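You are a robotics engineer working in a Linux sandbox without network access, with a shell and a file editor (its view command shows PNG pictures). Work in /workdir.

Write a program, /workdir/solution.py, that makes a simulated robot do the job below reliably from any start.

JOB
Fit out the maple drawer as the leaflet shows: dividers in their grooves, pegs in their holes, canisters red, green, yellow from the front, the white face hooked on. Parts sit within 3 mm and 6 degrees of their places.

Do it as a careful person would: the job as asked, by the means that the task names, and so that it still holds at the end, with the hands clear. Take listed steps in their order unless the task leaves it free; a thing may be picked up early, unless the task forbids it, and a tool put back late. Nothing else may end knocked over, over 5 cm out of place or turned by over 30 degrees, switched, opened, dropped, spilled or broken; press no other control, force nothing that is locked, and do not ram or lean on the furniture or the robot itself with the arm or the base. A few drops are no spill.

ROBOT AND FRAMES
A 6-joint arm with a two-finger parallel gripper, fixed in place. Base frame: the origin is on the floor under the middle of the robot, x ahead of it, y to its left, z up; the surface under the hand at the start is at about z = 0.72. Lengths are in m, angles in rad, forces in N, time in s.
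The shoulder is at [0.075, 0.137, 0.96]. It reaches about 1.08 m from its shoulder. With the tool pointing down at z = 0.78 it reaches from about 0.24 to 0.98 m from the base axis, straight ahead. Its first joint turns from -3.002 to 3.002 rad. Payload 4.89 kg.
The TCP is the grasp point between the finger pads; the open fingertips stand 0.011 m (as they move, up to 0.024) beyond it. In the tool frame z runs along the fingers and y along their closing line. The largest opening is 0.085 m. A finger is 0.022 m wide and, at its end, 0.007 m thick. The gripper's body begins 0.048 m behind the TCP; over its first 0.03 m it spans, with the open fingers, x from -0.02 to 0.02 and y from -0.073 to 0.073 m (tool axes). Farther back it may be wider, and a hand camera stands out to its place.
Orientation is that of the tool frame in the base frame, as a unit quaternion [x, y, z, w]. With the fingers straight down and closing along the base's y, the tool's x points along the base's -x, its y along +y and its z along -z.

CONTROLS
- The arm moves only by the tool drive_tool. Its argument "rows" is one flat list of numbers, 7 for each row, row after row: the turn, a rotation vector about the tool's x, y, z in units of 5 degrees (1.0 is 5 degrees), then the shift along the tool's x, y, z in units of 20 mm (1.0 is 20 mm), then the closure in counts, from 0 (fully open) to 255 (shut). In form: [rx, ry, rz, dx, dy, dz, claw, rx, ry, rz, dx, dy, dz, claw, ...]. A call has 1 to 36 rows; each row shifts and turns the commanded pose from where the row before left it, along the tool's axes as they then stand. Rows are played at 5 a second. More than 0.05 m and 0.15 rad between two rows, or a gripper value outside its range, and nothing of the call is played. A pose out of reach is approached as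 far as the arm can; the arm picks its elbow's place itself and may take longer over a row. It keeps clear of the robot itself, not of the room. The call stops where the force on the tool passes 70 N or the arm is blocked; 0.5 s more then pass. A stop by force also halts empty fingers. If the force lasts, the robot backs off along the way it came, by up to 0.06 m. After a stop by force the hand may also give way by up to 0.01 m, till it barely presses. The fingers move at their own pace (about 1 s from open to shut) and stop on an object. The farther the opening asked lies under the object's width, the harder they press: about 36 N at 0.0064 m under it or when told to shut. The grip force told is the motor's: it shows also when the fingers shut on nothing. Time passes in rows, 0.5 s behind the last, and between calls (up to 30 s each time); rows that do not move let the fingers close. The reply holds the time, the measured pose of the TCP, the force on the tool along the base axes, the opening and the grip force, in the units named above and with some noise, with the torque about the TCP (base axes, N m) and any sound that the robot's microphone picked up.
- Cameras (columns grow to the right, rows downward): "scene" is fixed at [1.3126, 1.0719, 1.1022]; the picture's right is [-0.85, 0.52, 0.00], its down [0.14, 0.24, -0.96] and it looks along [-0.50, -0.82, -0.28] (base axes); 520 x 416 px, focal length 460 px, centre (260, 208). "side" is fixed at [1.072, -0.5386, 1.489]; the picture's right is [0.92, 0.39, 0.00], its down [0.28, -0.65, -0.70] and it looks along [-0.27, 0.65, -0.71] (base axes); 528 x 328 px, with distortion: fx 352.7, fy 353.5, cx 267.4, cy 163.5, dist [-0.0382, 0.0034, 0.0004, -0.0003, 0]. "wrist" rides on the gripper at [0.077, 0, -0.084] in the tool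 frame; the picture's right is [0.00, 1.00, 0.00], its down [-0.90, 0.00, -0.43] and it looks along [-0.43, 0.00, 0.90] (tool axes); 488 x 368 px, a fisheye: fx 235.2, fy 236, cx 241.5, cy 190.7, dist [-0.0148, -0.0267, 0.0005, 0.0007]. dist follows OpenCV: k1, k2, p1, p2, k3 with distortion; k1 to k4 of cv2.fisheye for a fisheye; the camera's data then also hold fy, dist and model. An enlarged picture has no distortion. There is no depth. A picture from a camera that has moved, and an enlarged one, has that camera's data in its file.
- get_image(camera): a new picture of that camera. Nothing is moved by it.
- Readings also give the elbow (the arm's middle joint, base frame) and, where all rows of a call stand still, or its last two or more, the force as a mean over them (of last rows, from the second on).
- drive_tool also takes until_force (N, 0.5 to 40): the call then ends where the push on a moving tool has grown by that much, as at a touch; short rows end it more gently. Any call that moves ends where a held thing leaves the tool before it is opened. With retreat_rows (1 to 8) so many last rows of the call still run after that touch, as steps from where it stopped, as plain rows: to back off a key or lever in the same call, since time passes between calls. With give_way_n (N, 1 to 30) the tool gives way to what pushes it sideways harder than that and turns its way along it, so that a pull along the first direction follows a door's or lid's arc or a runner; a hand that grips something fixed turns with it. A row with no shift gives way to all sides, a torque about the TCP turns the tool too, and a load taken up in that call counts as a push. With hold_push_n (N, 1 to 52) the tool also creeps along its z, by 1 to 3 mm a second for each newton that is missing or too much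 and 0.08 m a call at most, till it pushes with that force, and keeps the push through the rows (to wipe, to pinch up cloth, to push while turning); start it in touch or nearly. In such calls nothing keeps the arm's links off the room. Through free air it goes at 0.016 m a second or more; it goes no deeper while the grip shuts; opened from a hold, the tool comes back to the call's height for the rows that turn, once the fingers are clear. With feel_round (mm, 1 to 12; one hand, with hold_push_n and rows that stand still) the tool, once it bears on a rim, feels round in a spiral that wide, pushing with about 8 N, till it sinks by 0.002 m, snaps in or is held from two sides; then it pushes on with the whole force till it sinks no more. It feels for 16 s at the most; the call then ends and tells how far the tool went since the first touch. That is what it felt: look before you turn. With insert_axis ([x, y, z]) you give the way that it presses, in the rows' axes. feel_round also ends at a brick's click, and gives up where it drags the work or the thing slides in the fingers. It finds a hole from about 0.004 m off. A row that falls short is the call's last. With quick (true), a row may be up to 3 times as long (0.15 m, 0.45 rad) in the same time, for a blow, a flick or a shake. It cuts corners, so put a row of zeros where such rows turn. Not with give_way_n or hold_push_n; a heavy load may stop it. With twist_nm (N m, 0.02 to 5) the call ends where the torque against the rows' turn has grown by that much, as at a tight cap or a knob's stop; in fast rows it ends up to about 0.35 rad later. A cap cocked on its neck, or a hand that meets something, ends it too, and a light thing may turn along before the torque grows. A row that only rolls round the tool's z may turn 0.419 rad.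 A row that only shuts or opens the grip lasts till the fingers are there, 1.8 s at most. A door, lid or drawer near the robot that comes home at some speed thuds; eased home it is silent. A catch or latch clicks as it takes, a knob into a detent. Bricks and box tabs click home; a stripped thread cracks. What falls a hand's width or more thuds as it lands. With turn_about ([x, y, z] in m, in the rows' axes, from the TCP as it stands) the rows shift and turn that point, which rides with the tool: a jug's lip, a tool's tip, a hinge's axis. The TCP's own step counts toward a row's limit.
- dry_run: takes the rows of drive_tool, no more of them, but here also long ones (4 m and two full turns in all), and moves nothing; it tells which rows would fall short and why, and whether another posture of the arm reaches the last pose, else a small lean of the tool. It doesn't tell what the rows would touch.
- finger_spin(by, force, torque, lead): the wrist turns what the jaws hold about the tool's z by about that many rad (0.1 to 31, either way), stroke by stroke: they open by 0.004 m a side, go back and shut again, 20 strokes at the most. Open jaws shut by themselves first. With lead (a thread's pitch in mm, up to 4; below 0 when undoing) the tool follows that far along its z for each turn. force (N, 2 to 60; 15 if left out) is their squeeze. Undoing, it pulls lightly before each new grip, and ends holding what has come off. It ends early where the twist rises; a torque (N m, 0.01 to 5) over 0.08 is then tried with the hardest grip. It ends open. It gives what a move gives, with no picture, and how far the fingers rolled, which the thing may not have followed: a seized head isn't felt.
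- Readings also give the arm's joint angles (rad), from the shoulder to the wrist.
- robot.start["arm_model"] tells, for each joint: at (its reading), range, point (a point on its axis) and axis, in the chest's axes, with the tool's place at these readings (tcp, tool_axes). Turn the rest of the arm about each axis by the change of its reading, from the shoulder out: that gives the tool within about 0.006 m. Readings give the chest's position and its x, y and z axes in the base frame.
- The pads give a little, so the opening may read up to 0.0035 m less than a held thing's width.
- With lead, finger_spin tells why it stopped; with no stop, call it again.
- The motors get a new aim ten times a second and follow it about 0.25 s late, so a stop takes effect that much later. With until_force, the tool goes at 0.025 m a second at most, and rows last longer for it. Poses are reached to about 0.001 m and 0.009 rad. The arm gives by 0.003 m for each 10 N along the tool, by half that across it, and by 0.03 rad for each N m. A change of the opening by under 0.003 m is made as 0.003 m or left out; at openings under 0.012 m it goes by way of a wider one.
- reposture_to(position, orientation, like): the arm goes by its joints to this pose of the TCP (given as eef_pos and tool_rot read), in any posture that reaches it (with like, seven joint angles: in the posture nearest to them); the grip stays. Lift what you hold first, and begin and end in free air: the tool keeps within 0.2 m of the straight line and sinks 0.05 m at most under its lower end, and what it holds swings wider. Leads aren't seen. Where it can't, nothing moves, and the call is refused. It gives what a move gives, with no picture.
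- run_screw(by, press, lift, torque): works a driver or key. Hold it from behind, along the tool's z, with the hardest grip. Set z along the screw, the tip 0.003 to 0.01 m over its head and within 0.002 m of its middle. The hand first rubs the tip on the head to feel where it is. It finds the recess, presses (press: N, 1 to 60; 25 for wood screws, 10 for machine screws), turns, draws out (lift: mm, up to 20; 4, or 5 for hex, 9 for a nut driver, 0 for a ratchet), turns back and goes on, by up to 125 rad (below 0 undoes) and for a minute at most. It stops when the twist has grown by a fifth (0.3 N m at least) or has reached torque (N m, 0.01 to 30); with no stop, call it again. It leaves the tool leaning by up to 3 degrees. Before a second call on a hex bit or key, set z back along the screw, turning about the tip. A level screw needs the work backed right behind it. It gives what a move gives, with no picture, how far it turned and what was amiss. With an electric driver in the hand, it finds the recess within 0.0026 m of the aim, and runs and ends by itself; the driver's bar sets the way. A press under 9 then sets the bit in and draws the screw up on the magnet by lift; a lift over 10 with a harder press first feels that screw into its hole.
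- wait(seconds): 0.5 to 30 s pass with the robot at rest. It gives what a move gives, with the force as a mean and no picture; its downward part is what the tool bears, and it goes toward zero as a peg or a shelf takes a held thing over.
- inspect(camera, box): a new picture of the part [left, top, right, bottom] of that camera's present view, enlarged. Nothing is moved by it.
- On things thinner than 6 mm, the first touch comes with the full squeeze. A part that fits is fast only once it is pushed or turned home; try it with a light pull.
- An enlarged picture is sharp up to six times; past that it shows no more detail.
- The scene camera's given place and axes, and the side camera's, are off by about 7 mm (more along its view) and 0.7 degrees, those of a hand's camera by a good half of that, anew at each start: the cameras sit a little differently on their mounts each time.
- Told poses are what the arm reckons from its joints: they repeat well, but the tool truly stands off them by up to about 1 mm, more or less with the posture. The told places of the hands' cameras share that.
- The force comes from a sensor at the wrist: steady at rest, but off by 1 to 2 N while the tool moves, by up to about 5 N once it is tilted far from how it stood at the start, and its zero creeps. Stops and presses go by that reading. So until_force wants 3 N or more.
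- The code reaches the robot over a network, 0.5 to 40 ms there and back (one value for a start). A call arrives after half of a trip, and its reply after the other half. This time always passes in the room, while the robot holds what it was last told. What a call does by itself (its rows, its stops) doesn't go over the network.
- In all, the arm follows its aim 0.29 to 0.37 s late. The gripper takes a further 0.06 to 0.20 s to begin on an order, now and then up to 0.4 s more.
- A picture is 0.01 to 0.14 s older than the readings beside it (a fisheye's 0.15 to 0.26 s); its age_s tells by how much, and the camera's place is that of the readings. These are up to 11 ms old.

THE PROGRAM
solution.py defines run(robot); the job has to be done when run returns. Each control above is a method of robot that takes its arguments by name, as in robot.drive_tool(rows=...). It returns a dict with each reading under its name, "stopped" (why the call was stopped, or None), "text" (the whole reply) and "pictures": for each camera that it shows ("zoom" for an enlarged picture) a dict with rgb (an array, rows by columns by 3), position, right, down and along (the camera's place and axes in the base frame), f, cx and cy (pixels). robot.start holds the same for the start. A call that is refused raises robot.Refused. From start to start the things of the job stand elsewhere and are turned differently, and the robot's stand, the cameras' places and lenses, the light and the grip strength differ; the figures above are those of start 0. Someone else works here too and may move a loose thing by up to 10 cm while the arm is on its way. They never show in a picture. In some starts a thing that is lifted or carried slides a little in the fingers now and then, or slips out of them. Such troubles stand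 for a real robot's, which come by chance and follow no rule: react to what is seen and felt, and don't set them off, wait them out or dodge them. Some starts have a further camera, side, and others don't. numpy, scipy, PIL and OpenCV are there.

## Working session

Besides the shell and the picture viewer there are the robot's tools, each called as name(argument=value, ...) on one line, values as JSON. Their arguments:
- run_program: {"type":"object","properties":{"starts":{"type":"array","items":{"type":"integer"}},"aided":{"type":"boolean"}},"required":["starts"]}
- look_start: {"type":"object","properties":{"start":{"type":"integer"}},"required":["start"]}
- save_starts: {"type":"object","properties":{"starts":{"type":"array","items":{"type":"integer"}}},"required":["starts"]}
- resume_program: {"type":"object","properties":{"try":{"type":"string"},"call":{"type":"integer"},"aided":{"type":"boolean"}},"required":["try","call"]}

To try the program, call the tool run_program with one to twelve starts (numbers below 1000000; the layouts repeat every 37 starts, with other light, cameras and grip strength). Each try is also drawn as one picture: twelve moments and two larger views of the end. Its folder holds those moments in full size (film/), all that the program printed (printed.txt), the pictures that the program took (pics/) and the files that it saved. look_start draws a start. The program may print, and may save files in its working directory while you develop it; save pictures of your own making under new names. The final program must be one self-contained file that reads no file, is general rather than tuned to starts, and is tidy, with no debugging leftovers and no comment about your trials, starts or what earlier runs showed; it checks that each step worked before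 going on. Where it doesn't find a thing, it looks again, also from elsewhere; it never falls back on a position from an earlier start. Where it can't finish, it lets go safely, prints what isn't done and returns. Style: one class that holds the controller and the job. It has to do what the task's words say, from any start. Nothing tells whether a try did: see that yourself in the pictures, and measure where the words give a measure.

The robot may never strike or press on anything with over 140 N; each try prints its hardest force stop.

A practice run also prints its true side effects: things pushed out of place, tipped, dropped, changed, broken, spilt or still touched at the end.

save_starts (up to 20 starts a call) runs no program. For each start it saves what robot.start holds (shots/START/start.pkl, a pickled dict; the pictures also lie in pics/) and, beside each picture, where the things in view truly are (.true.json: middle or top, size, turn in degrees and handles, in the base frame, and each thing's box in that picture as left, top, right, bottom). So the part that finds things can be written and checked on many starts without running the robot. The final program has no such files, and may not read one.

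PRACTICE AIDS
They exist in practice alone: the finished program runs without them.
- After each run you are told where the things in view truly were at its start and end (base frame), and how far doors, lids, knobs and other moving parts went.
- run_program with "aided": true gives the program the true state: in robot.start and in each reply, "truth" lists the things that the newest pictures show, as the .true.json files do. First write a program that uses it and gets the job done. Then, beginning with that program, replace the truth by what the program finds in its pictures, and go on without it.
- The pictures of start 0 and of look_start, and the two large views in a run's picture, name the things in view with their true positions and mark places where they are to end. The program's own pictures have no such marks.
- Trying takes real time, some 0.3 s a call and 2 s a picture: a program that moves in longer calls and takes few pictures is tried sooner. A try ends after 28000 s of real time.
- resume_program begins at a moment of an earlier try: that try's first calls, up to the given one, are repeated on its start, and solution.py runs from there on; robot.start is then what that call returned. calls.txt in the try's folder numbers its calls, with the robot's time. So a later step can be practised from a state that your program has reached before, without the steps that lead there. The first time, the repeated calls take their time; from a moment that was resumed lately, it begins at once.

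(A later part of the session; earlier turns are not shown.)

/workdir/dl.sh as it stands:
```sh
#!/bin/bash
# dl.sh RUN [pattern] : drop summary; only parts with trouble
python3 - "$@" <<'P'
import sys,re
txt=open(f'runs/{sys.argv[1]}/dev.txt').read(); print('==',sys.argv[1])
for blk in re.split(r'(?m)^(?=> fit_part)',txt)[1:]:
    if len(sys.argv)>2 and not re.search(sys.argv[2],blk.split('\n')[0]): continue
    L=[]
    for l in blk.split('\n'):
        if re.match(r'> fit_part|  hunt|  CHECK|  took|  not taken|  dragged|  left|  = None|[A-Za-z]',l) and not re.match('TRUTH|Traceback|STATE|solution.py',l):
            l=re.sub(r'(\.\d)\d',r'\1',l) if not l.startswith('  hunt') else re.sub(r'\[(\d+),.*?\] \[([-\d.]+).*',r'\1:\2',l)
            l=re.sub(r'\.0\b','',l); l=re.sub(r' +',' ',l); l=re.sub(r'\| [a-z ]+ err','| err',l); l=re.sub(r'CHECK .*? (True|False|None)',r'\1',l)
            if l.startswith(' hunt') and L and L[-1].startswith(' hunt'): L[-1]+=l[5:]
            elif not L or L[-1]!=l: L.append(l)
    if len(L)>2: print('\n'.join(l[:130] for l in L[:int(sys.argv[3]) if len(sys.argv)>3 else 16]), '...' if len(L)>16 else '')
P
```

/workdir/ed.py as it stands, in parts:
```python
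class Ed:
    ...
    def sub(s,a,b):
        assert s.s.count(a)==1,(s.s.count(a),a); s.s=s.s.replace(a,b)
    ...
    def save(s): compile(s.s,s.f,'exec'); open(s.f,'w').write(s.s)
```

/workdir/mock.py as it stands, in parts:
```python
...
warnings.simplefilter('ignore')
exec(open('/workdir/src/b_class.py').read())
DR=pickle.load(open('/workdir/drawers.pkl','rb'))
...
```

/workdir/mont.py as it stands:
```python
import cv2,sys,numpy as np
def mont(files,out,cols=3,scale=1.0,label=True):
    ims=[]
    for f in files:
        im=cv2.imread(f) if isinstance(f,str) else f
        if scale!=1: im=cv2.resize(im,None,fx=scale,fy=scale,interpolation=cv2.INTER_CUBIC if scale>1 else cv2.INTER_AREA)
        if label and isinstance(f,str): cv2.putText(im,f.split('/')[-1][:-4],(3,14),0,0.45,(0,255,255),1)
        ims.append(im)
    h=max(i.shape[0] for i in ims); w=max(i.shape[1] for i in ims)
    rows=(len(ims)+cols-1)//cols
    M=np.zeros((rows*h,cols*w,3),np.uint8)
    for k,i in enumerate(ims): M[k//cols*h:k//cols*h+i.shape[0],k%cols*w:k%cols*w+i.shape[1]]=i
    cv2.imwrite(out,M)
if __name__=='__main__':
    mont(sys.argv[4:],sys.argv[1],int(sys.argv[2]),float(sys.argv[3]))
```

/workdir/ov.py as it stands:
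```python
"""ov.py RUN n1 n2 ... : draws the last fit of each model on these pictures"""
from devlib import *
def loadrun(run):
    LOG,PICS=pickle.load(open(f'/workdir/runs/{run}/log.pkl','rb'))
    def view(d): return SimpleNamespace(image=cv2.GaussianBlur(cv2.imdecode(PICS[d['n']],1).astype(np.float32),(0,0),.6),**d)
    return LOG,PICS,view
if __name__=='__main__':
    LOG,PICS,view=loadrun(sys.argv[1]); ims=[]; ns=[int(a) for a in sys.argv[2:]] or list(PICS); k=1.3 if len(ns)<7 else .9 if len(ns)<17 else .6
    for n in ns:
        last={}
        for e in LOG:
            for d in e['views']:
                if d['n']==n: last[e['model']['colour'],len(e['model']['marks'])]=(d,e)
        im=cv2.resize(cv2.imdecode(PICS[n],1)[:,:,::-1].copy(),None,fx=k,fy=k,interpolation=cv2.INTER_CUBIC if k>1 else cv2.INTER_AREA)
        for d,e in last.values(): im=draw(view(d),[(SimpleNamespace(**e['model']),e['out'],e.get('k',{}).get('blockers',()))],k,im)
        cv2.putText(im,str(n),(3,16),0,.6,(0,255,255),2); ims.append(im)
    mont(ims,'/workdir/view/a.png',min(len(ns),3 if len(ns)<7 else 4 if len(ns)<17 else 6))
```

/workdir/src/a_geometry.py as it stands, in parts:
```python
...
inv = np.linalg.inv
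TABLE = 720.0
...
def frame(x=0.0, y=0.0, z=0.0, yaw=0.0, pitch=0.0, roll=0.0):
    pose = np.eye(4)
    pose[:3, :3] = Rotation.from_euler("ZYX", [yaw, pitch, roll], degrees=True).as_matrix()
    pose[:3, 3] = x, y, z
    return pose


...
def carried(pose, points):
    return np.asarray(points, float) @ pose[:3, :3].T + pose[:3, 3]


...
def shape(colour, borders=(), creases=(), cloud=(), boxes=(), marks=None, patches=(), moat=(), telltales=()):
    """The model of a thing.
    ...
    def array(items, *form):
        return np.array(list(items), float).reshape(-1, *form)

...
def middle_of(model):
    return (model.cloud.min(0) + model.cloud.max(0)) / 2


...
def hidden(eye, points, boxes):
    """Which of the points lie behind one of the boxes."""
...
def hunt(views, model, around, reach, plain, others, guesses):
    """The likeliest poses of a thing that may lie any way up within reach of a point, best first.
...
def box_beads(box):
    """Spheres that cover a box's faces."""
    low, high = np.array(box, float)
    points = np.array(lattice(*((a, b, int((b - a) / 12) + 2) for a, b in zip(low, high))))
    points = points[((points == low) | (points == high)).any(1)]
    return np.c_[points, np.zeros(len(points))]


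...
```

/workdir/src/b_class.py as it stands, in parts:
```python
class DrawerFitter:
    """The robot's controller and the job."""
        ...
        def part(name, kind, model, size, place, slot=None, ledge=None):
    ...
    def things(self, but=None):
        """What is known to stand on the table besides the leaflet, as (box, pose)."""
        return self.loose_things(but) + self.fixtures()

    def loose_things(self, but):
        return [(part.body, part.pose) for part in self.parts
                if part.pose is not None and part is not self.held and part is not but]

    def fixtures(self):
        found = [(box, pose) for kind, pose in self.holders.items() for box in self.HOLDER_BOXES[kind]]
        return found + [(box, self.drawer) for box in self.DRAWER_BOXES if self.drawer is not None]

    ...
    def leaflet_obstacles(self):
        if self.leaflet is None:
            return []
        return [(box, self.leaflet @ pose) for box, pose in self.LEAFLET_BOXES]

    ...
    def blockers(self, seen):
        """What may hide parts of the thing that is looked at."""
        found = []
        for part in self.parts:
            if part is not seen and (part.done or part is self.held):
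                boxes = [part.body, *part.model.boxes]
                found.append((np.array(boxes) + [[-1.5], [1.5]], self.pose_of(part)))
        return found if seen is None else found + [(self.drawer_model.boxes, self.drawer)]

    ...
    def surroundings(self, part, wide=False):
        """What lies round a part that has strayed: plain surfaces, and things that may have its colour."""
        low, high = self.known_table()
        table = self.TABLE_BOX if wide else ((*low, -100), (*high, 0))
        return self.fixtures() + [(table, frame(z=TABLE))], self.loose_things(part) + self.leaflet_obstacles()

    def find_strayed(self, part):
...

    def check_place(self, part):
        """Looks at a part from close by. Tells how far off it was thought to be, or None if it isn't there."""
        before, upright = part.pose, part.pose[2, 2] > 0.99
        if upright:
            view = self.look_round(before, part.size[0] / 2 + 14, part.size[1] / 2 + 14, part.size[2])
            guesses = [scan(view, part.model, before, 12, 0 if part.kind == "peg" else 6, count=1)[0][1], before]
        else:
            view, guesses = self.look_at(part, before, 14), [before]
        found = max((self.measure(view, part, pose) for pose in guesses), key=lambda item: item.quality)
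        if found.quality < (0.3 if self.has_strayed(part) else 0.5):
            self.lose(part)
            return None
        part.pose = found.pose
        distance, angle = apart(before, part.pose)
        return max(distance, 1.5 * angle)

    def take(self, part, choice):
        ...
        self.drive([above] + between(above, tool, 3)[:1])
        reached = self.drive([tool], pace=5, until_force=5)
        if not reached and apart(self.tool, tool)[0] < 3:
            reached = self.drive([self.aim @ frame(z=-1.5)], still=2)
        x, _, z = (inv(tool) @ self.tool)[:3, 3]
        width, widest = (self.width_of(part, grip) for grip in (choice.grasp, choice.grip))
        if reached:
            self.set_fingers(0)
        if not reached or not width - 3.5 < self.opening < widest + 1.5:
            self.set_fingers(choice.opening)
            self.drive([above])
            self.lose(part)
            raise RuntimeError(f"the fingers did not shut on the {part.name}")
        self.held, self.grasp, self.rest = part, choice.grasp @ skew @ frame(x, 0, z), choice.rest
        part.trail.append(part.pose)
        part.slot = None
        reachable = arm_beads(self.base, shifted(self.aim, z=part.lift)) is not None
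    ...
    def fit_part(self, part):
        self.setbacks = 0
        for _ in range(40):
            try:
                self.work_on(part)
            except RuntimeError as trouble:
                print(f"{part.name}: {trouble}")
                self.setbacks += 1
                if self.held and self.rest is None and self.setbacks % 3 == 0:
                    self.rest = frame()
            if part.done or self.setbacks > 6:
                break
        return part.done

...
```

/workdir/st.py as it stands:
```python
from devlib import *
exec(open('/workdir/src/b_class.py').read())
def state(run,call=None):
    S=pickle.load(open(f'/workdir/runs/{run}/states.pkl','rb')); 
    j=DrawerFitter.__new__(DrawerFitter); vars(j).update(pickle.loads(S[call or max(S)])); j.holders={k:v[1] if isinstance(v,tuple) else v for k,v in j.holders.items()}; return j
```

```bash
cd /workdir && ./dl.sh 026_start47 'peg [26]' 40;  ./dl.sh 026_start54 'peg [16]' 40; cat t21.py; cat t25.py
```

```text
== 026_start47
> fit_part peg 2 t301
 took cost 1 open 32 slant 0 grip (0 0 63|0 0 0) rest False
peg 2: DROPPED
 hunt 203:0.9 211:0.97
 True rel [-147. 105. 8.] tilt 90 | err [ 0.5 -0.8 -0.3] tilt 90
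 dragged (719.4 189.8 760.6|-167 0 -180) [-15. 4.]
 hunt 225:0.83 233:0.86
 True rel [-152. 108. 7.] tilt 90 | err [ 0. -1.5 -0.6] tilt 90
 dragged (714 193.1 760.3|-166.7 0 -180) [-11. -11.]
 hunt 247:0.88 255:0.97
 True rel [-156. 101. 7.] tilt 90 | err [ 0.8 -1.1 -0.8] tilt 90
peg 2: the peg 2 slipped out of the fingers
 hunt 270:0.83 278:0.92
 True rel [-138. 101. 8.] tilt 91 | err [-0. -0.7 -0.2] tilt 90
 dragged (727.9 185.8 760.8|-167.5 0 -180) [-18. 30.]
 hunt 293:0.81 301:0.86
 True rel [-140. 115. 7.] tilt 91 | err [ 0.6 -0.7 -0.9] tilt 90
 dragged (725.5 199.8 760.1|-166.3 0 -180) [-15. -0.]
 hunt 315:0.9 323:0.89
 True rel [-143. 115. 8.] tilt 91 | err [ 0.8 -0.9 -0.1] tilt 90
 dragged (722.7 199.6 760.9|-166.3 0 -180) [-15. 4.]
 hunt 337:0.85 345:0.89
 True rel [-150. 118. 7.] tilt 89 | err [ 0.2 -0.9 -1.1] tilt 90
 dragged (716.1 202.6 760|-165.9 0 -180) [-13. -8.]
 hunt 359:0.9 367:1
 True rel [-156. 112. 7.] tilt 89 | err [ 1.1 -0.9 -1.1] tilt 90
 took cost 47 open 30 slant 10 grip (-24 -8.7 50.9|20 -90 0) rest (-33 0 8|0 90 0)
 left (554.9 225.1 728|90.6 90 0)
 None rel [-311. 179. 8.] tilt 90 | err [-5.4 -1.9 0. ] tilt 90
 not taken cost 43 open 30 slant 45 grip (-19.1 0 64.8|0 -45 0) rest (0 0 0|0 0 0)
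 took cost 44 open 30 slant 45 grip (-19.4 0 42.2|0 -45 0) rest (0 0 0|0 0 0)
 left (534.5 298.1 720|30.6 0 0)
 None rel [-331. 219. 33.] tilt 0 | err [ 0.6 -0.9 0. ] tilt 0
 took cost 39 open 32 slant 0 grip (0 0 76|0 0 0) rest False ...
> fit_part peg 6 t930
 took cost 0 open 32 slant 0 grip (0 0 63|0 0 0) rest False
peg 6: DROPPED
 hunt 502:0.66 510:0.7
 True rel [-189. -177. 7.] tilt 91 | err [ 0.5 -1.2 -0.6] tilt 90
 dragged (684.2 -92.7 759.5|167.7 -14.6 -176.8) [11. 11.]
 hunt 524:0.96 532:0.78
 True rel [-188. -175. 8.] tilt 91 | err [ 0.6 -1.5 0.2] tilt 90
 dragged (685.3 -90.9 760.3|167.9 -14.6 -176.8) [ 4. -14.]
 hunt 546:0.9 554:0.83
 True rel [-188. -177. 7.] tilt 89 | err [ 1.1 -2.2 -0.9] tilt 90
 dragged (685.7 -92.6 759.4|167.7 -14.6 -176.8) [ 7. 13.]
 hunt 568:0.96 576:0.87
 True rel [-186. -173. 8.] tilt 91 | err [ 0.7 -1.5 -0.5] tilt 90
 dragged (687.3 -89 759.6|168.1 -14.6 -176.9) [15. 0.]
 hunt 590:1.08 598:0.87
 True rel [-180. -174. 7.] tilt 91 | err [ 0.4 -1.9 -0.8] tilt 90
 took cost 44 open 23 slant 17 grip (-23.8 -4.2 32.1|-170 -75 -180) rest (-33 0 8|0 90 0)
 left (645.2 -314 728|158.3 90 0)
 None rel [-254. -380. 8.] tilt 90 | err [0.6 1.1 0. ] tilt 90
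 took cost 40 open 30 slant 45 grip (19.3 0 50.8|0 45 0) rest (0 0 0|0 0 0)
 left (634.5 -321.9 720|-21.7 0 0)
 None rel [-234. -400. 33.] tilt 0 | err [-0.4 -0.9 0. ] tilt 0
 took cost 11 open 32 slant 0 grip (0 0 63|0 0 0) rest False ...
== 026_start54
> fit_part peg 1 t638
 took cost 0 open 32 slant 0 grip (0 0 63|0 0 0) rest False
peg 1: DROPPED
 hunt 358:1.05 366:1.01
 True rel [-154. -120. 8.] tilt 91 | err [-0.3 -0.1 0.3] tilt 90
peg 1: the fingers did not shut on the peg 1
 hunt 382:0.94 390:0.77
 True rel [-143. -120. 8.] tilt 90 | err [-0.1 -0.3 0.2] tilt 90
 dragged (572 116.3 761.1|-171.3 0 -180) [-11. -11.]
 hunt 404:0.88 412:0.89
 True rel [-141. -128. 8.] tilt 91 | err [-0.8 -0.5 0.4] tilt 90
 dragged (574.3 108.1 761.4|-172.3 0 -180) [-14. 4.]
 hunt 426:0.86 434:0.96
 True rel [-148. -126. 9.] tilt 91 | err [-0.1 -0.8 0.5] tilt 90
 dragged (567 110.7 761.5|-171.9 0 180) [ -7. -13.]
 hunt 448:1.03 456:0.87
 True rel [-151. -133. 8.] tilt 91 | err [-0.8 -0.9 0.2] tilt 90
 dragged (564.3 103.6 761.2|-172.6 0 -180) [-13. -8.]
 hunt 470:1 478:0.89
 True rel [-158. -138. 8.] tilt 91 | err [-0.9 -0.3 0.2] tilt 90
peg 1: the fingers did not shut on the peg 1
 hunt 494:0.96 502:0.72
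 True rel [-146. -138. 8.] tilt 90 | err [-0.8 -0.6 0.3] tilt 90
 took cost 70 open 23 slant 45 grip (-21.5 0 10|180 -45 180) rest (-33 0 8|0 90 0)
 left (525.1 191.5 728|-90.9 90 0)
 None rel [-190. -72. 8.] tilt 90 | err [-1.4 2.5 0. ] tilt 90
 took cost 42 open 30 slant 30 grip (20.5 0 56.8|0 60 0) rest (0 0 0|0 0 0)
 left (524.6 198.5 720|89.2 0 0)
 None rel [-190. -32. 33.] tilt 0 | err [-0.4 0.5 0. ] tilt 0
 took cost 0 open 32 slant 0 grip (0 0 63|0 0 0) rest False ...
> fit_part peg 6 t1215
 = None q0 (1 -0.5 -0|-0 -0 0)
 not taken cost 0 open 32 slant 0 grip (0 0 63|0 0 0) rest False
 hunt 660:0.32 668:0.8
 True rel [ -84. -459. 8.] tilt 90 | err [-1.3 -0.4 0.2] tilt 90
 took cost 35 open 30 slant 30 grip (-20.4 0 44|0 -60 0) rest (0 0 0|0 0 0)
 left (664.6 -201.4 720|27.3 0 0)
 None rel [ -53. -432. 33.] tilt 0 | err [-1.4 0.5 0. ] tilt 0
 took cost 0 open 32 slant 0 grip (0 0 63|0 0 0) rest False
peg 6: DROPPED
 hunt 694:0.94 702:0.93
 True rel [-147. -52. 8.] tilt 90 | err [-0.2 -0.5 -0.3] tilt 90
 dragged (568.9 184.1 760.6|-164 0 -180) [-13. 7.]
 hunt 716:0.87 724:0.96
 True rel [-154. -47. 8.] tilt 91 | err [-0.3 -0.9 0.1] tilt 90
 dragged (561.7 188.7 761.1|-163.3 0 -180) [-11. 11.]
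 hunt 738:0.86 746:0.9
 True rel [-158. -41. 8.] tilt 90 | err [ 0.4 -1. -0.4] tilt 90
 took cost 33 open 30 slant 10 grip (-24 -8.7 38.6|20 -90 0) rest (-33 0 8|0 90 0)
 left (385.2 512.7 728|128.6 90 0)
 None rel [-350. 309. 8.] tilt 90 | err [-3.4 -2.5 0. ] tilt 90
 took cost 50 open 30 slant 60 grip (-15.9 0 57.9|0 -30 0) rest (0 0 0|0 0 0)
 left (364.6 558.5 720|148.7 0 0)
 None rel [-350. 329. 33.] tilt 0 | err [-0.4 0.5 0. ] tilt 0
 took cost 38 open 32 slant 0 grip (0 0 76|0 0 0) rest False ...
"""t21.py RUN:n ... : pictures of hunts with the found box"""
from st import *
from ov import loadrun
from t18 import wire
import functools
loadrun=functools.lru_cache(None)(loadrun)
def case(arg):
    run,n=arg.split(':'); run=run if '_' in run else '023_start'+run; n=int(n)
    LOG,PICS,view=loadrun(run); S=pickle.load(open(f'runs/{run}/states.pkl','rb'))
    e=[e for e in LOG if e['kind']=='hunt' and e['views'][0]['n']==n][0]
    k=max(k for k in S if k<n); j=state(run,k)
    import re
    name=re.findall(r'> find_strayed (.*) t\d+',open(f'runs/{run}/dev.txt').read().split('STATE %d\n'%k)[-1])[0]
    return j,[p for p in j.parts if p.name==name][0],e,[view(d) for d in e['views']]
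if __name__=='__main__':
  ims=[]
  for arg in sys.argv[1:]:
    j,p,e,vs=case(arg)
    for v in (vs[1],vs[2],vs[0])[:3 if len(sys.argv)<8 else 2]:
        im=(255*(v.image/255)**.7).astype(np.uint8)[:,:,::-1].copy(); wire(im,v,p.body,e['out'],(0,255,0))
        cv2.putText(im,arg,(3,20),0,.7,(0,255,255),2); ims.append(cv2.resize(im,(320,320),interpolation=cv2.INTER_AREA))
  mont(ims,'view/a.png',6)
"""replay hunts and fits of a colour"""
from devlib import *
from ov import loadrun
import glob,os
from t18 import wire
ims=[]; Q=[]
for run in sorted(os.path.basename(r) for a in sys.argv[2:] for r in glob.glob(f'/workdir/runs/{a}*')):
    if not os.path.exists(f'/workdir/runs/{run}/log.pkl'): continue
    LOG,PICS,view=loadrun(run)
    for e in LOG:
        if e['model']['colour'] not in sys.argv[1]: continue
        m=SimpleNamespace(**e['model']); vs=[view(d) for d in e['views']]; t=time.process_time(); c=middle_of(m)
        if e['kind']=='hunt':
            r=hunt(vs,m,*e['args']); print(run,vs[0].n,'%.2f -> %.2f'%(e['all'][0][0],r[0][0]),np.round(carried(e['out'],c)),np.round(carried(r[0][1],c)),flush=True)
        if e['kind']=='fit':
            r=fit(vs,m,e['pose'],e['spread'],**e['k']); Q.append((e['quality'],r.quality,apart(r.pose,e['out'])[0]))
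Q=np.array(Q); G=Q[Q[:,0]>.5]; print(len(G),'old',G[:,0].mean(),'new',G[:,1].mean(),'min',G[:,1].min(),'shift',np.percentile(G[:,2],(50,90,100)))
```

```bash
cd /workdir && export OMP_NUM_THREADS=1 OPENBLAS_NUM_THREADS=1; python3 t21.py 026_start52:598 026_start52:630 && echo ok
```

```text
ok
```

View /workdir/view/a.png

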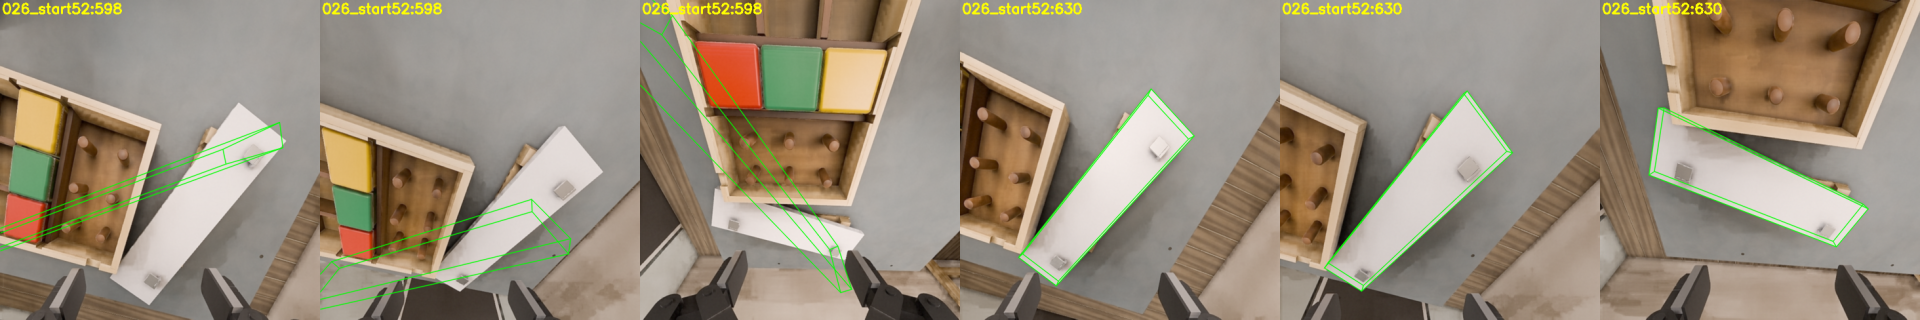

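```bash
cd /workdir && export OMP_NUM_THREADS=1 OPENBLAS_NUM_THREADS=1; cat ov.py | head -40; awk '/> fit_part yellow/{f=1} f' runs/026_start43/dev.txt | grep -v '^  #' | cut -c1-170 | head -60
```

```text
"""ov.py RUN n1 n2 ... : draws the last fit of each model on these pictures"""
from devlib import *
def loadrun(run):
    LOG,PICS=pickle.load(open(f'/workdir/runs/{run}/log.pkl','rb'))
    def view(d): return SimpleNamespace(image=cv2.GaussianBlur(cv2.imdecode(PICS[d['n']],1).astype(np.float32),(0,0),.6),**d)
    return LOG,PICS,view
if __name__=='__main__':
    LOG,PICS,view=loadrun(sys.argv[1]); ims=[]; ns=[int(a) for a in sys.argv[2:]] or list(PICS); k=1.3 if len(ns)<7 else .9 if len(ns)<17 else .6
    for n in ns:
        last={}
        for e in LOG:
            for d in e['views']:
                if d['n']==n: last[e['model']['colour'],len(e['model']['marks'])]=(d,e)
        im=cv2.resize(cv2.imdecode(PICS[n],1)[:,:,::-1].copy(),None,fx=k,fy=k,interpolation=cv2.INTER_CUBIC if k>1 else cv2.INTER_AREA)
        for d,e in last.values(): im=draw(view(d),[(SimpleNamespace(**e['model']),e['out'],e.get('k',{}).get('blockers',()))],k,im)
        cv2.putText(im,str(n),(3,16),0,.6,(0,255,255),2); ims.append(im)
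    mont(ims,'/workdir/view/a.png',min(len(ns),3 if len(ns)<7 else 4 if len(ns)<17 else 6))
> fit_part yellow canister t974
> locate green canister t974
STATE 565
> find_strayed green canister t974
  hunt [568, 570, 572, 574] [0.73, 0.73, 0.68, 0.35] (709.87 403.02 744.30|56.46 -0.67 -88.16) 3s
> study green canister t988
  hunt [576, 578, 580, 582] [0.64, 0.54, 0.24, 0.18] (709.67 402.40 743.97|55.56 -0.41 -88.60) 3s
  flip q0.73 (709.67 402.39 743.98|-124.43 0.37 88.57)
  CHECK green canister True rel [-133.  342.   25.] tilt 89 | green canister err [ 0.6 -1.4 -1.2] tilt 90
> take yellow canister t1005
> check_place yellow canister t1014
    scan yellow 584 [0.03] (963.81 415.41 720.27|-10.99 0.00 0.00)
    fit yellow [584] q0.03 (969.52 413.14 720.27|-11.12 -0.00 0.00) d (6.04 -1.14 0.01|-0.13 -0.00 0.00)
    fit yellow [584] q0.00 (966.63 411.06 720.33|-22.33 -0.00 0.00) d (0.16 10.25 0.07|0.18 -0.00 0.00)
  = None q0.00 (0.16 10.25 0.07|0.18 -0.00 0.00)
  not taken cost 32 open 85 slant 43 grip (-0.00 -15.00 59.00|90.00 -43.00 -0.00) rest (0.00 0.00 0.00|0.00 0.00 0.00)
> locate yellow canister t1014
    scan yellow 586 [0.6, 0.43, 0.37] (959.96 402.63 720.24|-19.49 0.00 0.00)
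    scan green 586 [0.65, 0.57, 0.42] (688.71 413.88 720.24|54.40 0.00 0.00)
    fit green [586] q0.76 (689.37 415.84 720.22|55.63 0.00 0.01) d (1.97 0.60 -0.02|1.23 0.00 0.01)
    fit green [586] q0.67 (684.10 421.86 720.26|-37.03 -0.00 0.00) d (-0.68 1.63 0.02|-1.66 -0.00 0.00)
    fit green [586] q0.44 (677.78 423.80 720.24|54.97 0.00 -0.00) d (1.86 -0.60 0.00|0.34 0.00 -0.00)
    scan white 586 [0.9, 0.57, 0.57] (779.96 303.88 726.24|-0.55 0.00 0.00)
    fit white [586] q0.91 (779.45 303.33 726.41|-0.55 -0.01 0.01) d (-0.51 -0.56 0.17|0.01 -0.01 0.01)
    fit white [586] q0.91 (779.51 303.39 726.59|-0.54 -0.02 0.02) d (0.06 0.06 0.18|0.00 -0.01 0.01)
    fit white [586] q0.76 (801.27 303.01 726.30|-0.60 -0.00 0.01) d (1.32 -0.86 0.06|-0.04 -0.00 0.01)
    fit white [586] q0.91 (779.47 303.35 726.47|-0.55 -0.01 0.02) d (-1.81 0.11 0.17|0.05 -0.00 0.01)
    fit white [586] q0.73 (766.90 303.30 726.27|-0.60 0.00 0.00) d (-0.55 -0.58 0.03|-0.05 0.00 0.00)
    fit white [586] q0.92 (779.45 303.32 726.43|-0.56 -0.01 0.02) d (-0.79 0.14 0.16|0.05 -0.01 0.01)
    scan yellow 587 [0.7, 0.46, 0.45] (962.46 401.38 720.24|-21.10 0.00 0.00)
    fit yellow [587] q0.88 (962.96 400.90 720.49|-22.19 0.01 -0.03) d (0.64 -0.27 0.25|-1.09 0.01 -0.03)
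    fit yellow [587] q0.14 (949.18 400.26 720.25|67.96 -0.00 -0.00) d (1.27 -2.69 0.00|0.91 -0.00 -0.00)
    fit yellow [587] q0.14 (949.29 400.22 720.25|-112.04 0.00 0.00) d (-1.29 2.80 0.00|1.13 0.00 0.00)
> take yellow canister t1017
> check_place yellow canister t1022
    scan yellow 589 [0.03] (952.96 400.90 720.49|-10.67 0.00 0.00)
    fit yellow [589] q0.03 (963.17 397.29 720.49|-6.99 -0.00 0.00) d (10.70 -1.66 0.00|3.68 -0.00 0.00)
    fit yellow [589] q0.02 (964.08 405.15 720.52|-22.68 0.00 0.00) d (-0.57 4.36 0.03|-0.49 0.00 0.00)
  = None q0.02 (-0.57 4.36 0.03|-0.49 0.00 0.00)
  not taken cost 32 open 85 slant 43 grip (-0.00 -15.00 59.00|90.00 -43.00 -0.00) rest (0.00 0.00 0.00|0.00 0.00 0.00)
> locate yellow canister t1022
STATE 589
> find_strayed yellow canister t1022
  hunt [592, 594, 596, 598] [0.6, 0.6, 0.59, 0.49] (961.62 401.17 720.99|-21.69 1.78 -0.47) 4s
> study yellow canister t1033
  hunt [600, 602, 604, 606] [0.73, 0.73, 0.42, 0.26] (962.52 401.01 720.50|-21.94 0.52 -0.28) 4s
  flip q0.78 (962.52 401.01 720.50|158.06 -0.52 0.29)
  CHECK yellow canister True rel [148. 323.  34.] tilt 1 | yellow canister err [-0.1 -0.9  0.5] tilt 0
> take yellow canister t1051
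> check_place yellow canister t1059
    scan yellow 608 [0.79] (961.27 402.26 720.50|-22.62 0.00 0.00)
    fit yellow [608] q0.84 (962.31 401.22 720.17|-22.01 -0.01 -0.05) d (1.36 -0.56 -0.33|0.61 -0.01 -0.05)
    fit yellow [608] q0.85 (962.01 401.21 720.25|-21.98 0.49 -0.25) d (-0.54 -0.00 -0.25|-0.04 -0.03 0.04)
  = 0.5932659409181342 q0.85 (-0.54 -0.00 -0.25|-0.04 -0.03 0.04)
  took cost 32 open 85 slant 34 grip (0.00 0.00 59.00|12.00 -35.00 0.00) rest (0.00 0.00 0.00|0.00 0.00 0.00)
> set_down yellow canister t1066
> let_go yellow canister t1070
  left (844.80 400.66 720.00|-9.82 0.00 0.00)
  CHECK yellow canister None rel [ 30. 322.  34.] tilt 0 | yellow canister err [-1.2 -1.3  0. ] tilt 0
> take yellow canister t1073
```

```bash
cd /workdir && awk '/> fit_part peg 5/{f=1} f' runs/026_start45/dev.txt | grep -v '^  #' | cut -c1-170 | head -40; awk '/> fit_part yellow/{f=1} f' runs/026_start49/dev.txt | cut -c1-170 | head -40
```

```text
> fit_part peg 5 t510
> take peg 5 t510
> check_place peg 5 t513
    scan walnut 312 [0.55] (656.47 -141.68 724.75|-16.18 0.00 0.00)
    fit walnut [312] q0.99 (657.05 -140.82 724.83|-16.18 0.03 -0.01) d (0.31 0.99 0.08|-0.00 0.03 -0.01)
    fit walnut [312] q0.99 (657.05 -140.82 724.83|-16.18 0.03 -0.01) d (-0.54 -0.56 0.08|-0.00 0.03 -0.01)
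  = 0.7828264390021745 q0.99 (-0.54 -0.56 0.08|-0.00 0.03 -0.01)
  took cost 0 open 32 slant 0 grip (0.00 0.00 63.00|0.00 0.00 0.00) rest False
> put_in peg 5 t519
peg 5: DROPPED
> locate peg 5 t522
STATE 317
> find_strayed peg 5 t522
  hunt [320, 322, 324, 326] [1.01, -0.02, -0.07, -0.14] (635.66 -32.97 730.06|165.18 30.40 92.84) 3s
> study peg 5 t534
  hunt [328, 330, 332, 334] [0.94, 0.93] (635.92 -32.66 728.58|163.88 -3.82 90.97) 3s
  flip q0.80 (635.98 -32.67 728.40|-0.52 -86.94 -105.52)
  CHECK peg 5 True rel [-120. -231.    8.] tilt 91 | walnut cup peg err [-0.9 -1.  -0.1] tilt 90
> take peg 5 t550
> check_place peg 5 t556
    fit walnut [336] q0.00 (635.98 -32.67 728.40|73.98 -89.18 -180.00) d (0.00 0.00 0.00|0.00 0.00 -0.00)
  = None q0.00 (0.00 0.00 0.00|0.00 0.00 -0.00)
  not taken cost 58 open 23 slant 32 grip (23.25 4.10 45.70|10.00 60.00 -0.00) rest (0.00 0.00 0.00|0.00 0.00 0.00)
> locate peg 5 t556
STATE 336
> find_strayed peg 5 t556
  hunt [339, 341, 343, 345] [0.94, 0.93, -0.03, -0.08] (657.88 40.86 724.47|-16.27 -6.03 85.26) 3s
> study peg 5 t572
  hunt [347, 349, 351, 353] [0.89, 0.75] (636.19 -32.68 726.77|164.29 -16.14 89.55) 2s
  flip q0.79 (636.17 -32.68 727.45|164.61 70.81 90.54)
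  CHECK peg 5 True rel [-120. -231.    8.] tilt 90 | walnut cup peg err [-0.8 -0.9 -0.6] tilt 90
> take peg 5 t588
> check_place peg 5 t594
    fit walnut [355] q0.00 (636.17 -32.68 727.45|74.10 -89.82 -180.00) d (0.00 0.00 0.00|-0.00 0.00 0.00)
  = None q0.00 (0.00 0.00 0.00|-0.00 0.00 0.00)
  not taken cost 64 open 23 slant 32 grip (23.73 4.18 45.98|10.00 60.00 -0.00) rest (0.00 0.00 0.00|0.00 0.00 0.00)
> locate peg 5 t594
STATE 355
> find_strayed peg 5 t594
  hunt [358, 360, 362, 364] [0.92, 0.91, 0.88, 0.0] (635.51 -32.42 729.85|81.01 -87.84 171.95) 3s
> fit_part yellow canister t705
> take yellow canister t705
  #419 t708.4 13r [849.2 486.9 836.3] F [-0.39, 0.45, 0.31] T [-0.07, -0.12, -0.01] w72.0 
> check_place yellow canister t708
    scan yellow 420 [0.78] (852.31 489.81 720.99|56.45 0.00 0.00)
    fit yellow [420] q0.88 (852.58 491.54 721.56|55.62 -0.02 0.00) d (1.59 0.73 0.57|-0.82 -0.02 0.00)
    fit yellow [420] q0.89 (852.58 491.54 721.56|55.62 -0.02 0.00) d (-1.19 0.37 0.57|-0.15 -0.02 0.00)
  = 1.371192598046674 q0.89 (-1.19 0.37 0.57|-0.15 -0.02 0.00)
  #421 t709.6 2r [849.9 486.7 820.9] F [-0.2, 0.1, -0.3] T [-0.02, -0.06, 0.01] w72.0 
  #422 t711.7 7r until_force=5 [851.4 489.3 790.2] F [-0.6, 0.3, 0.2] T [-0.06, -0.11, 0.0] w72.0 
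  #423 t714.3 1r [851.5 489.4 790.8] F [-0.7, 0.25, 0.51] T [-0.06, -0.12, 0.01] w52.0 
  #424 t715.6 3r [851.6 489.6 810.2] F [-0.84, 0.05, -1.02] T [-0.02, -0.13, -0.03] w52.0 
  took cost 14 open 72 slant 10 grip (-2.08 0.00 70.50|0.00 -10.00 0.00) rest False
> put_in yellow canister t716
  #425 t718.9 12r [752.4 232.5 926. ] F [-0.82, -0.49, 0.35] T [-0.03, -0.09, -0.01] w66.0  heard: thud, thud
yellow canister: DROPPED
> locate yellow canister t719
STATE 425
> find_strayed yellow canister t719
  #426 t720.2 3r [752.5 232.6 926. ] F [-0.52, 0.3, 0.24] T [-0.07, -0.09, -0.01] w66.0 
  #427 t723.2 11r [774.7 249.5 954.7] F [-0.88, 0.62, 0.1] T [-0.07, -0.12, -0.02] w85.2 
  #429 t726.5 13r [823.5 294.5 953.2] F [-0.51, 0.61, -0.21] T [-0.14, -0.04, 0.03] w85.2 
  #431 t728.5 6r [737.4 280.5 955.7] F [-0.11, -0.14, 0.77] T [0.03, -0.01, 0.0] w85.2 
  #433 t731.9 13r [756.8 324.7 955. ] F [0.35, -0.53, 0.37] T [0.04, 0.06, -0.01] w85.2 
  hunt [428, 430, 432, 434] [-0.01, -0.05, -0.13] (848.00 487.72 720.64|48.23 -0.23 0.98) 3s
  #435 t740.1 24r [839.8 440.9 952.1] F [-1.16, 0.32, 0.06] T [-0.05, -0.17, -0.03] w85.2 
  #437 t743.5 13r [842.9 470.7 957.9] F [-0.25, -0.03, 0.14] T [0.0, -0.02, -0.01] w85.2 
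  #439 t745.1 4r [816.4 475.6 954.9] F [0.29, -0.41, 0.44] T [0.05, -0.02, 0.02] w85.2 
  #441 t748.5 13r [810.  511.  953.6] F [0.31, -0.81, 0.5] T [0.12, 0.06, 0.01] w85.2 
  hunt [436, 438, 440, 442] [0.0, 0.0, -0.01] (754.59 233.73 857.36|20.10 0.00 -0.14) 3s
  #443 t755.7 19r [753.5  42.8 954.4] F [-1.19, 0.2, 0.02] T [-0.08, -0.13, -0.02] w85.2 
  #445 t759.1 13r [833.3  76.1 946.3] F [-0.31, 1.12, -0.42] T [-0.16, -0.04, 0.06] w85.2 
  #447 t761.3 7r [726.2  82.4 954.6] F [0.21, -0.26, 0.82] T [0.05, 0.08, 0.01] w85.2 
  #449 t764.7 13r [756.4 119.5 954.5] F [0.47, -0.37, 0.14] T [0.06, 0.04, -0.02] w85.2 
  hunt [444, 446, 448, 450] [-0.0, -0.02, -0.18] (852.58 491.54 721.56|55.62 -0.02 0.00) 3s
  #451 t773.3 25r [ 773.8  218.8 1018. ] F [-0.88, 0.63, -0.32] T [-0.06, -0.12, -0.02] w85.2 
  #453 t776.7 13r [ 821.1  292.9 1022.9] F [-0.62, 0.4, 0.25] T [-0.1, 0.0, 0.04] w85.2 
  #455 t778.8 6r [ 707.1  273.8 1018.2] F [-0.11, -0.44, 0.54] T [0.02, 0.03, 0.0] w85.2 
  #457 t782.2 13r [ 743.1  352.2 1017.7] F [0.4, -0.53, 0.42] T [0.03, 0.05, -0.01] w85.2 
  hunt [452, 454, 456, 458] [-0.04, -0.08, -0.08] (849.32 484.89 707.77|55.68 2.86 -4.82) 3s
```

```bash
cd /workdir && export OMP_NUM_THREADS=1 OPENBLAS_NUM_THREADS=1; python3 ov.py 026_start43 584 589 608 && cp view/a.png view/b.png; python3 ov.py 026_start45 336 355 328; python3 - <<'P'
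import cv2,numpy as np
a=cv2.imread('/workdir/view/b.png');b=cv2.imread('/workdir/view/a.png')
w=min(a.shape[1],b.shape[1]); im=np.vstack([a[:,:w],b[:,:w]]); cv2.imwrite('/workdir/view/a.png',cv2.resize(im,None,fx=.6,fy=.6,interpolation=cv2.INTER_AREA))
P
```

```text
(no output)
```

View /workdir/view/a.png

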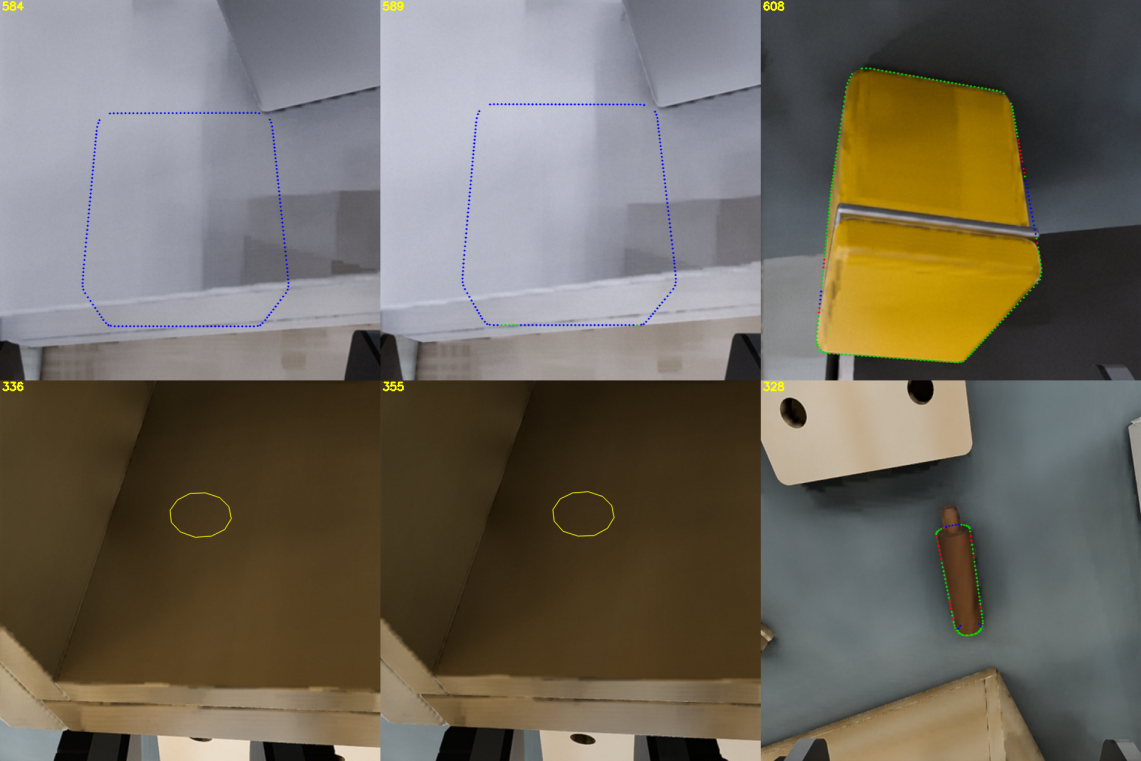

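```bash
cd /workdir && export OMP_NUM_THREADS=1 OPENBLAS_NUM_THREADS=1; cat ed.py; cat > t26.py <<'P'
from devlib import *
from ov import loadrun
LOG,PICS,view=loadrun('026_start52')
for e in [e for e in LOG if e['kind']=='hunt' and e['model']['colour']=='white'][:6]:
    m=SimpleNamespace(**e['model']); vs=[view(d) for d in e['views']]; around,reach,plain,others,guesses=e['args']
    rest=[s for s in plain if np.allclose(s[0],DrawerFitter.HOLDER_BOXES['face'][0])]
    r=hunt(vs,m,around,reach,[s for s in plain if not any(s is t for t in rest)],others+rest,guesses)
    r2=hunt(vs,m,around,reach,[s for s in plain if not any(s is t for t in rest)],others,guesses)
    print(vs[0].n,'%.2f -> %.2f / %.2f'%(e['all'][0][0],r[0][0],r2[0][0]),np.round(carried(r[0][1],middle_of(m))),np.round(carried(r2[0][1],middle_of(m))))
P
python3 t26.py
```

```text
class Ed:
    def __init__(s,f): s.f=f; s.s=open(f).read()
    def sub(s,a,b):
        assert s.s.count(a)==1,(s.s.count(a),a); s.s=s.s.replace(a,b)
    def all(s,a,b):
        assert a in s.s,a; s.s=s.s.replace(a,b)
    def span(s,a,b,new):
        i=s.s.index(a); k=s.s.index(b,i); s.s=s.s[:i]+new+s.s[k:]
    def save(s): compile(s.s,s.f,'exec'); open(s.f,'w').write(s.s)Traceback (most recent call last):
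  File "/workdir/t26.py", line 6, in <module>
    rest=[s for s in plain if np.allclose(s[0],DrawerFitter.HOLDER_BOXES['face'][0])]
                                               ^^^^^^^^^^^^
NameError: name 'DrawerFitter' is not defined
```

```bash
cd /workdir && export OMP_NUM_THREADS=1 OPENBLAS_NUM_THREADS=1; sed -i "s/DrawerFitter.HOLDER_BOXES\['face'\]\[0\]/((-120, -30, -6), (120, 36, 20))/" t26.py; python3 t26.py
```

```text
598 -0.01 -> 0.46 / 1.17 [757. 429. 761.] [757. 429. 762.]
606 0.01 -> 0.43 / 1.06 [757. 429. 761.] [757. 429. 761.]
614 0.01 -> 0.11 / 0.32 [810. 411. 762.] [761. 429. 761.]
622 0.05 -> 0.55 / 1.20 [757. 429. 763.] [757. 429. 763.]
630 -0.00 -> 0.60 / 1.27 [758. 429. 761.] [758. 429. 761.]
638 0.02 -> 0.60 / 1.25 [757. 429. 762.] [757. 429. 762.]
```

```bash
cd /workdir && export OMP_NUM_THREADS=1 OPENBLAS_NUM_THREADS=1; cp -r src src_v7; cat > /tmp/e.py <<'P'
import sys; sys.path.insert(0,'/workdir')
from ed import Ed
e=Ed('/workdir/src/b_class.py')
e.sub('''        return self.fixtures() + [(table, frame(z=TABLE))], self.loose_things(part) + self.leaflet_obstacles()
''','''        plain, others = self.fixtures() + [(table, frame(z=TABLE))], self.loose_things(part) + self.leaflet_obstacles()
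        if part is self.face:
            # It can cover its rest, and would then be taken for that.
            rest = self.HOLDER_BOXES["face"][0]
            return [solid for solid in plain if solid[0] is not rest], others + [(rest, self.holders["face"])]
        return plain, others
''')
e.sub('''            if part is not seen and (part.done or part is self.held):
''','''            if part is not seen and (part.done or part is self.held or part is self.face and part.pose is not None):
''')
e.sub('''        before, upright = part.pose, part.pose[2, 2] > 0.99
        if upright:
''','''        before, upright = part.pose, part.pose[2, 2] > 0.99
        if self.is_hidden(part):
            return 0.0
        if upright:
''')
e.sub('''    def check_place(self, part):
''','''    def is_hidden(self, part):
        """Whether most of a part lies behind other things, seen from where the camera is."""
        eye, points = (self.tool @ self.mount)[:3, 3], carried(part.pose, box_beads(part.body)[:, :3])
        behind = [hidden(carried(inv(where), eye), carried(inv(where), points), np.array([box], float))
                  for box, where in self.things(but=part)]
        return np.any(behind, axis=0).mean() > 0.8

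    def check_place(self, part):
''')
e.sub('widest + 1.5','widest + 4')
e.sub('for _ in range(40):\n            try:','for _ in range(60):\n            try:')
e.save()
P
python3 /tmp/e.py; cat mock.py | head -120
```

```text
"""kinematic mock of the robot: runs the real planning code with known poses"""
from devlib import *
import lay, copy, warnings, phys, traceback
warnings.simplefilter('ignore')
exec(open('/workdir/src/b_class.py').read())
DR=pickle.load(open('/workdir/drawers.pkl','rb'))
class R: pass
class Drop(Exception): pass
class Mock(DrawerFitter):
    near=False
    def say(self,*a): self.notes.append(' '.join(map(str,a)))
    def true_obstacles(self,but):
        found=[(p.body,self.truth[p.name]) for p in self.parts if p is not but and p is not self.held and p.kind!='peg']
        found+=[(((-7,-7,0),(7,7,66)),self.truth[p.name]) for p in self.pegs if p is not but and p is not self.held]
        return found+self.fixtures()+self.leaflet_obstacles()+[(self.TABLE_BOX,frame(z=TABLE))]
    def play(self,rows,**o):
        for row in rows:
            to=self.tool@rigid(20*np.array(row[3:6]),Rotation.from_rotvec(5*np.array(row[:3]),degrees=True).as_matrix())
            want=85.3-.335*row[6]
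            if self.held and self.watch is not None and not o and apart(self.tool,to)[0]>.01: self.watch.append((self.tool,to,self.grasp))
            if self.checking and apart(self.tool,to)[0]>.01:
                hand=np.r_[hand_beads(self.opening),self.load()] if self.held else hand_beads(self.opening)
                for t in between(self.tool,to,3):
                    g=self.room(t,hand,self.true_obstacles(self.target if self.near else None))
                    if g<self.worst[0]-.01 and not o and not (self.held and self.step=='take'): self.worst=(g,self.step)
            self.tool=to
            if not self.held: self.opening=max(min(want,85),0)
        self.tool=self.aim
        return True
    def set_fingers(self,opening):
        self.aim_fingers(opening); self.opening=opening
        if opening==0 and self.choice is not None: self.opening=self.width_of(self.target,self.choice.grasp)
    def take(self,part,choice):
        self.choice,self.target,self.step,self.near=choice,part,'take',False
        self.say(('take' if choice.rest is None else 'hold')+('' if part is self.main else '*'),'c%.0f s%.0f o%.0f'%(choice.cost,slant(choice.pose@choice.grip),choice.opening)); super().take(part,choice); self.choice=None
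    def fit_part(self,part): self.main=part; return super().fit_part(part)
    def make_room(self,part):
        n=len(self.notes)
        try: return super().make_room(part)
        except RuntimeError: self.setbacks+=9; raise
    def check_place(self,part): self.near=True; return 0
    def set_down(self,part,rest):
        self.step='set'; super().set_down(part,rest); self.truth[part.name]=P=phys.settle(part,part.trail[-1],self.true_obstacles(part)) if part.pose is None else part.pose
        self.say('set',np.round(carried(inv(self.drawer)@P,(0,0,part.size[2]/2))),'up%.1f'%P[2,2])
    def locate(self,part):
        self.step='look'; self.near=False; P=self.truth[part.name]; part.pose=P; part.slot=None
        if part.kind=='peg': part.pose=P@frame(yaw=np.degrees(np.arctan2(P[2,1],P[2,0])))
        part.done=self.is_in_place(part); self.aim_fingers(85)
        if self.checking: self.views_round(carried(P,middle_of(part.model)),170+.4*max(part.size),lambda:0)
    def move_leaflet(self,goal):
        if self.leaflet_grip(self.leaflet_path(goal)) is None: raise RuntimeError('leaflet')
        self.say('leaflet',np.round((goal-self.leaflet)[:2,3])); self.leaflet=goal; self.aim=self.tool=self.within_reach(self.leaflet@frame(220,0,520,pitch=20)@DOWN)
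    def level(self,part):
        self.travel(self.drawer@part.ledge@self.grasp@frame(z=-25)); return True
    def sight(self,part): pass
    def pressed(self,free): return False
    def pass_stages(self,*a): self.watch=None; return True
    def put_in(self,part):
        self.step='put'; r=super().put_in(part); self.truth[part.name]=part.pose; return True
    def is_seated(self,*a): return True
    def drag(self,part,tool,shift):
        self.step='drag'; self.aim_fingers(0); self.travel(shifted(tool,z=25)); self.lose(part); self.aim=self.tool=shifted(tool,*shift,25)
        P=self.truth[part.name]
        for k in range(3): P=phys.settle(part,shifted(P,*shift/3,.5),self.true_obstacles(part))
        self.truth[part.name]=P; part.trail.append(P); self.say('drag',np.round(shift))
def setup(i):
    r=R(); r.start=pickle.load(open(f'/workdir/shots/{i}/start.pkl','rb')); j=Mock(r); L=lay.layout(i); j.robot=None; j.fisheye=None
    j.drawer=DR[i]
    if 'leaflet' in L: c,y,_=L['leaflet'][0]; j.leaflet=frame(c[0],c[1],TABLE,y-90)
    else:
        best=[]
        for cam in ('side','scene'):
            if cam in r.start['pictures']:
                v=mkview(r.start['pictures'][cam]); v.tool=frame(z=5000); best.append(scan(v,j.leaflet_model,j.drawer@frame(-325,0),120,12,count=1)[0])
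        j.leaflet=max(best,key=lambda b:b[0])[1]
    j.leaflet_home=j.leaflet; j.ground=[carried(j.leaflet,(-60,0,0)),*carried(j.drawer,corners(j.DRAWER_BOXES[1]))]
    for p in j.canisters: c,y,_=L[p.name][0]; j.note(p,frame(c[0],c[1],TABLE,y-90))
    c,y,_=L['white drawer face'][0]; j.note(j.face,frame(c[0],c[1],TABLE+6,y+180))
    P=np.mean([c for c,_,_ in L.get('walnut cup peg',[])],0); j.holders['peg']=frame(P[0],P[1],TABLE,L['walnut cup peg'][0][1]-90)
    Rk=np.mean([c for n in L if 'divider' in n and 'rack' not in n for c,_,_ in L[n]],0); j.holders['divider']=frame(Rk[0],Rk[1],TABLE,L['long plain divider'][0][1]-90)
    j.ground+= [q for k in ('peg','divider') for q in carried(j.holders[k],corners(j.HOLDER_BOXES[k][0]))]
    for p in j.dividers+j.pegs: p.pose=j.holders[p.kind]@p.slot
    j.truth={p.name:p.pose for p in j.parts}; j.aim=j.tool=j.drawer@frame(0,-200,300)@DOWN
    j.notes=[]; j.watch=None; j.checking=False; j.worst=(99,''); j.choice=j.target=None; j.step=''
    return j
def layouts():
    import os
    if not os.path.exists('/workdir/layouts.pkl'): pickle.dump([{k:v for k,v in vars(setup(i)).items() if k in ('drawer','leaflet','ground','holders','truth','base','mount')} for i in range(37)],open('/workdir/layouts.pkl','wb'))
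    return pickle.load(open('/workdir/layouts.pkl','rb'))
START=pickle.load(open('/workdir/shots/0/start.pkl','rb'))
def fresh(i,k=0):
    """layout i with the first k parts done"""
    r=R(); r.start=START; j=Mock(r); j.robot=j.fisheye=None; vars(j).update(copy.deepcopy(layouts()[i])); j.leaflet_home=j.leaflet
    for n,p in enumerate(j.parts):
        if n<k: p.done=True; j.truth[p.name]=j.drawer@p.place
        p.pose=j.truth[p.name]
    j.aim=j.tool=j.drawer@frame(-20,0,260)@DOWN; j.notes=[]; j.watch=None; j.checking=False; j.worst=(99,''); j.choice=j.target=None; j.step=''
    return j
def quiet(j,f,*a):
    import io,contextlib; s=io.StringIO()
    with contextlib.redirect_stdout(s): r=f(*a)
    for l in dict.fromkeys(s.getvalue().split('\n')[:-1]): j.say('!',l.split(': ')[-1])
    return r
if __name__=='__main__':
    for i in [int(a) for a in sys.argv[1:]] or range(37):
        t=time.process_time(); j=fresh(i); j.checking=True
        ok=all(quiet(j,j.fit_part,p) for p in j.parts); print(i,ok,'worst %.0f %s'%j.worst,[n for n in j.notes if not n.startswith('take')],'%.0fs'%(time.process_time()-t),flush=True)
```

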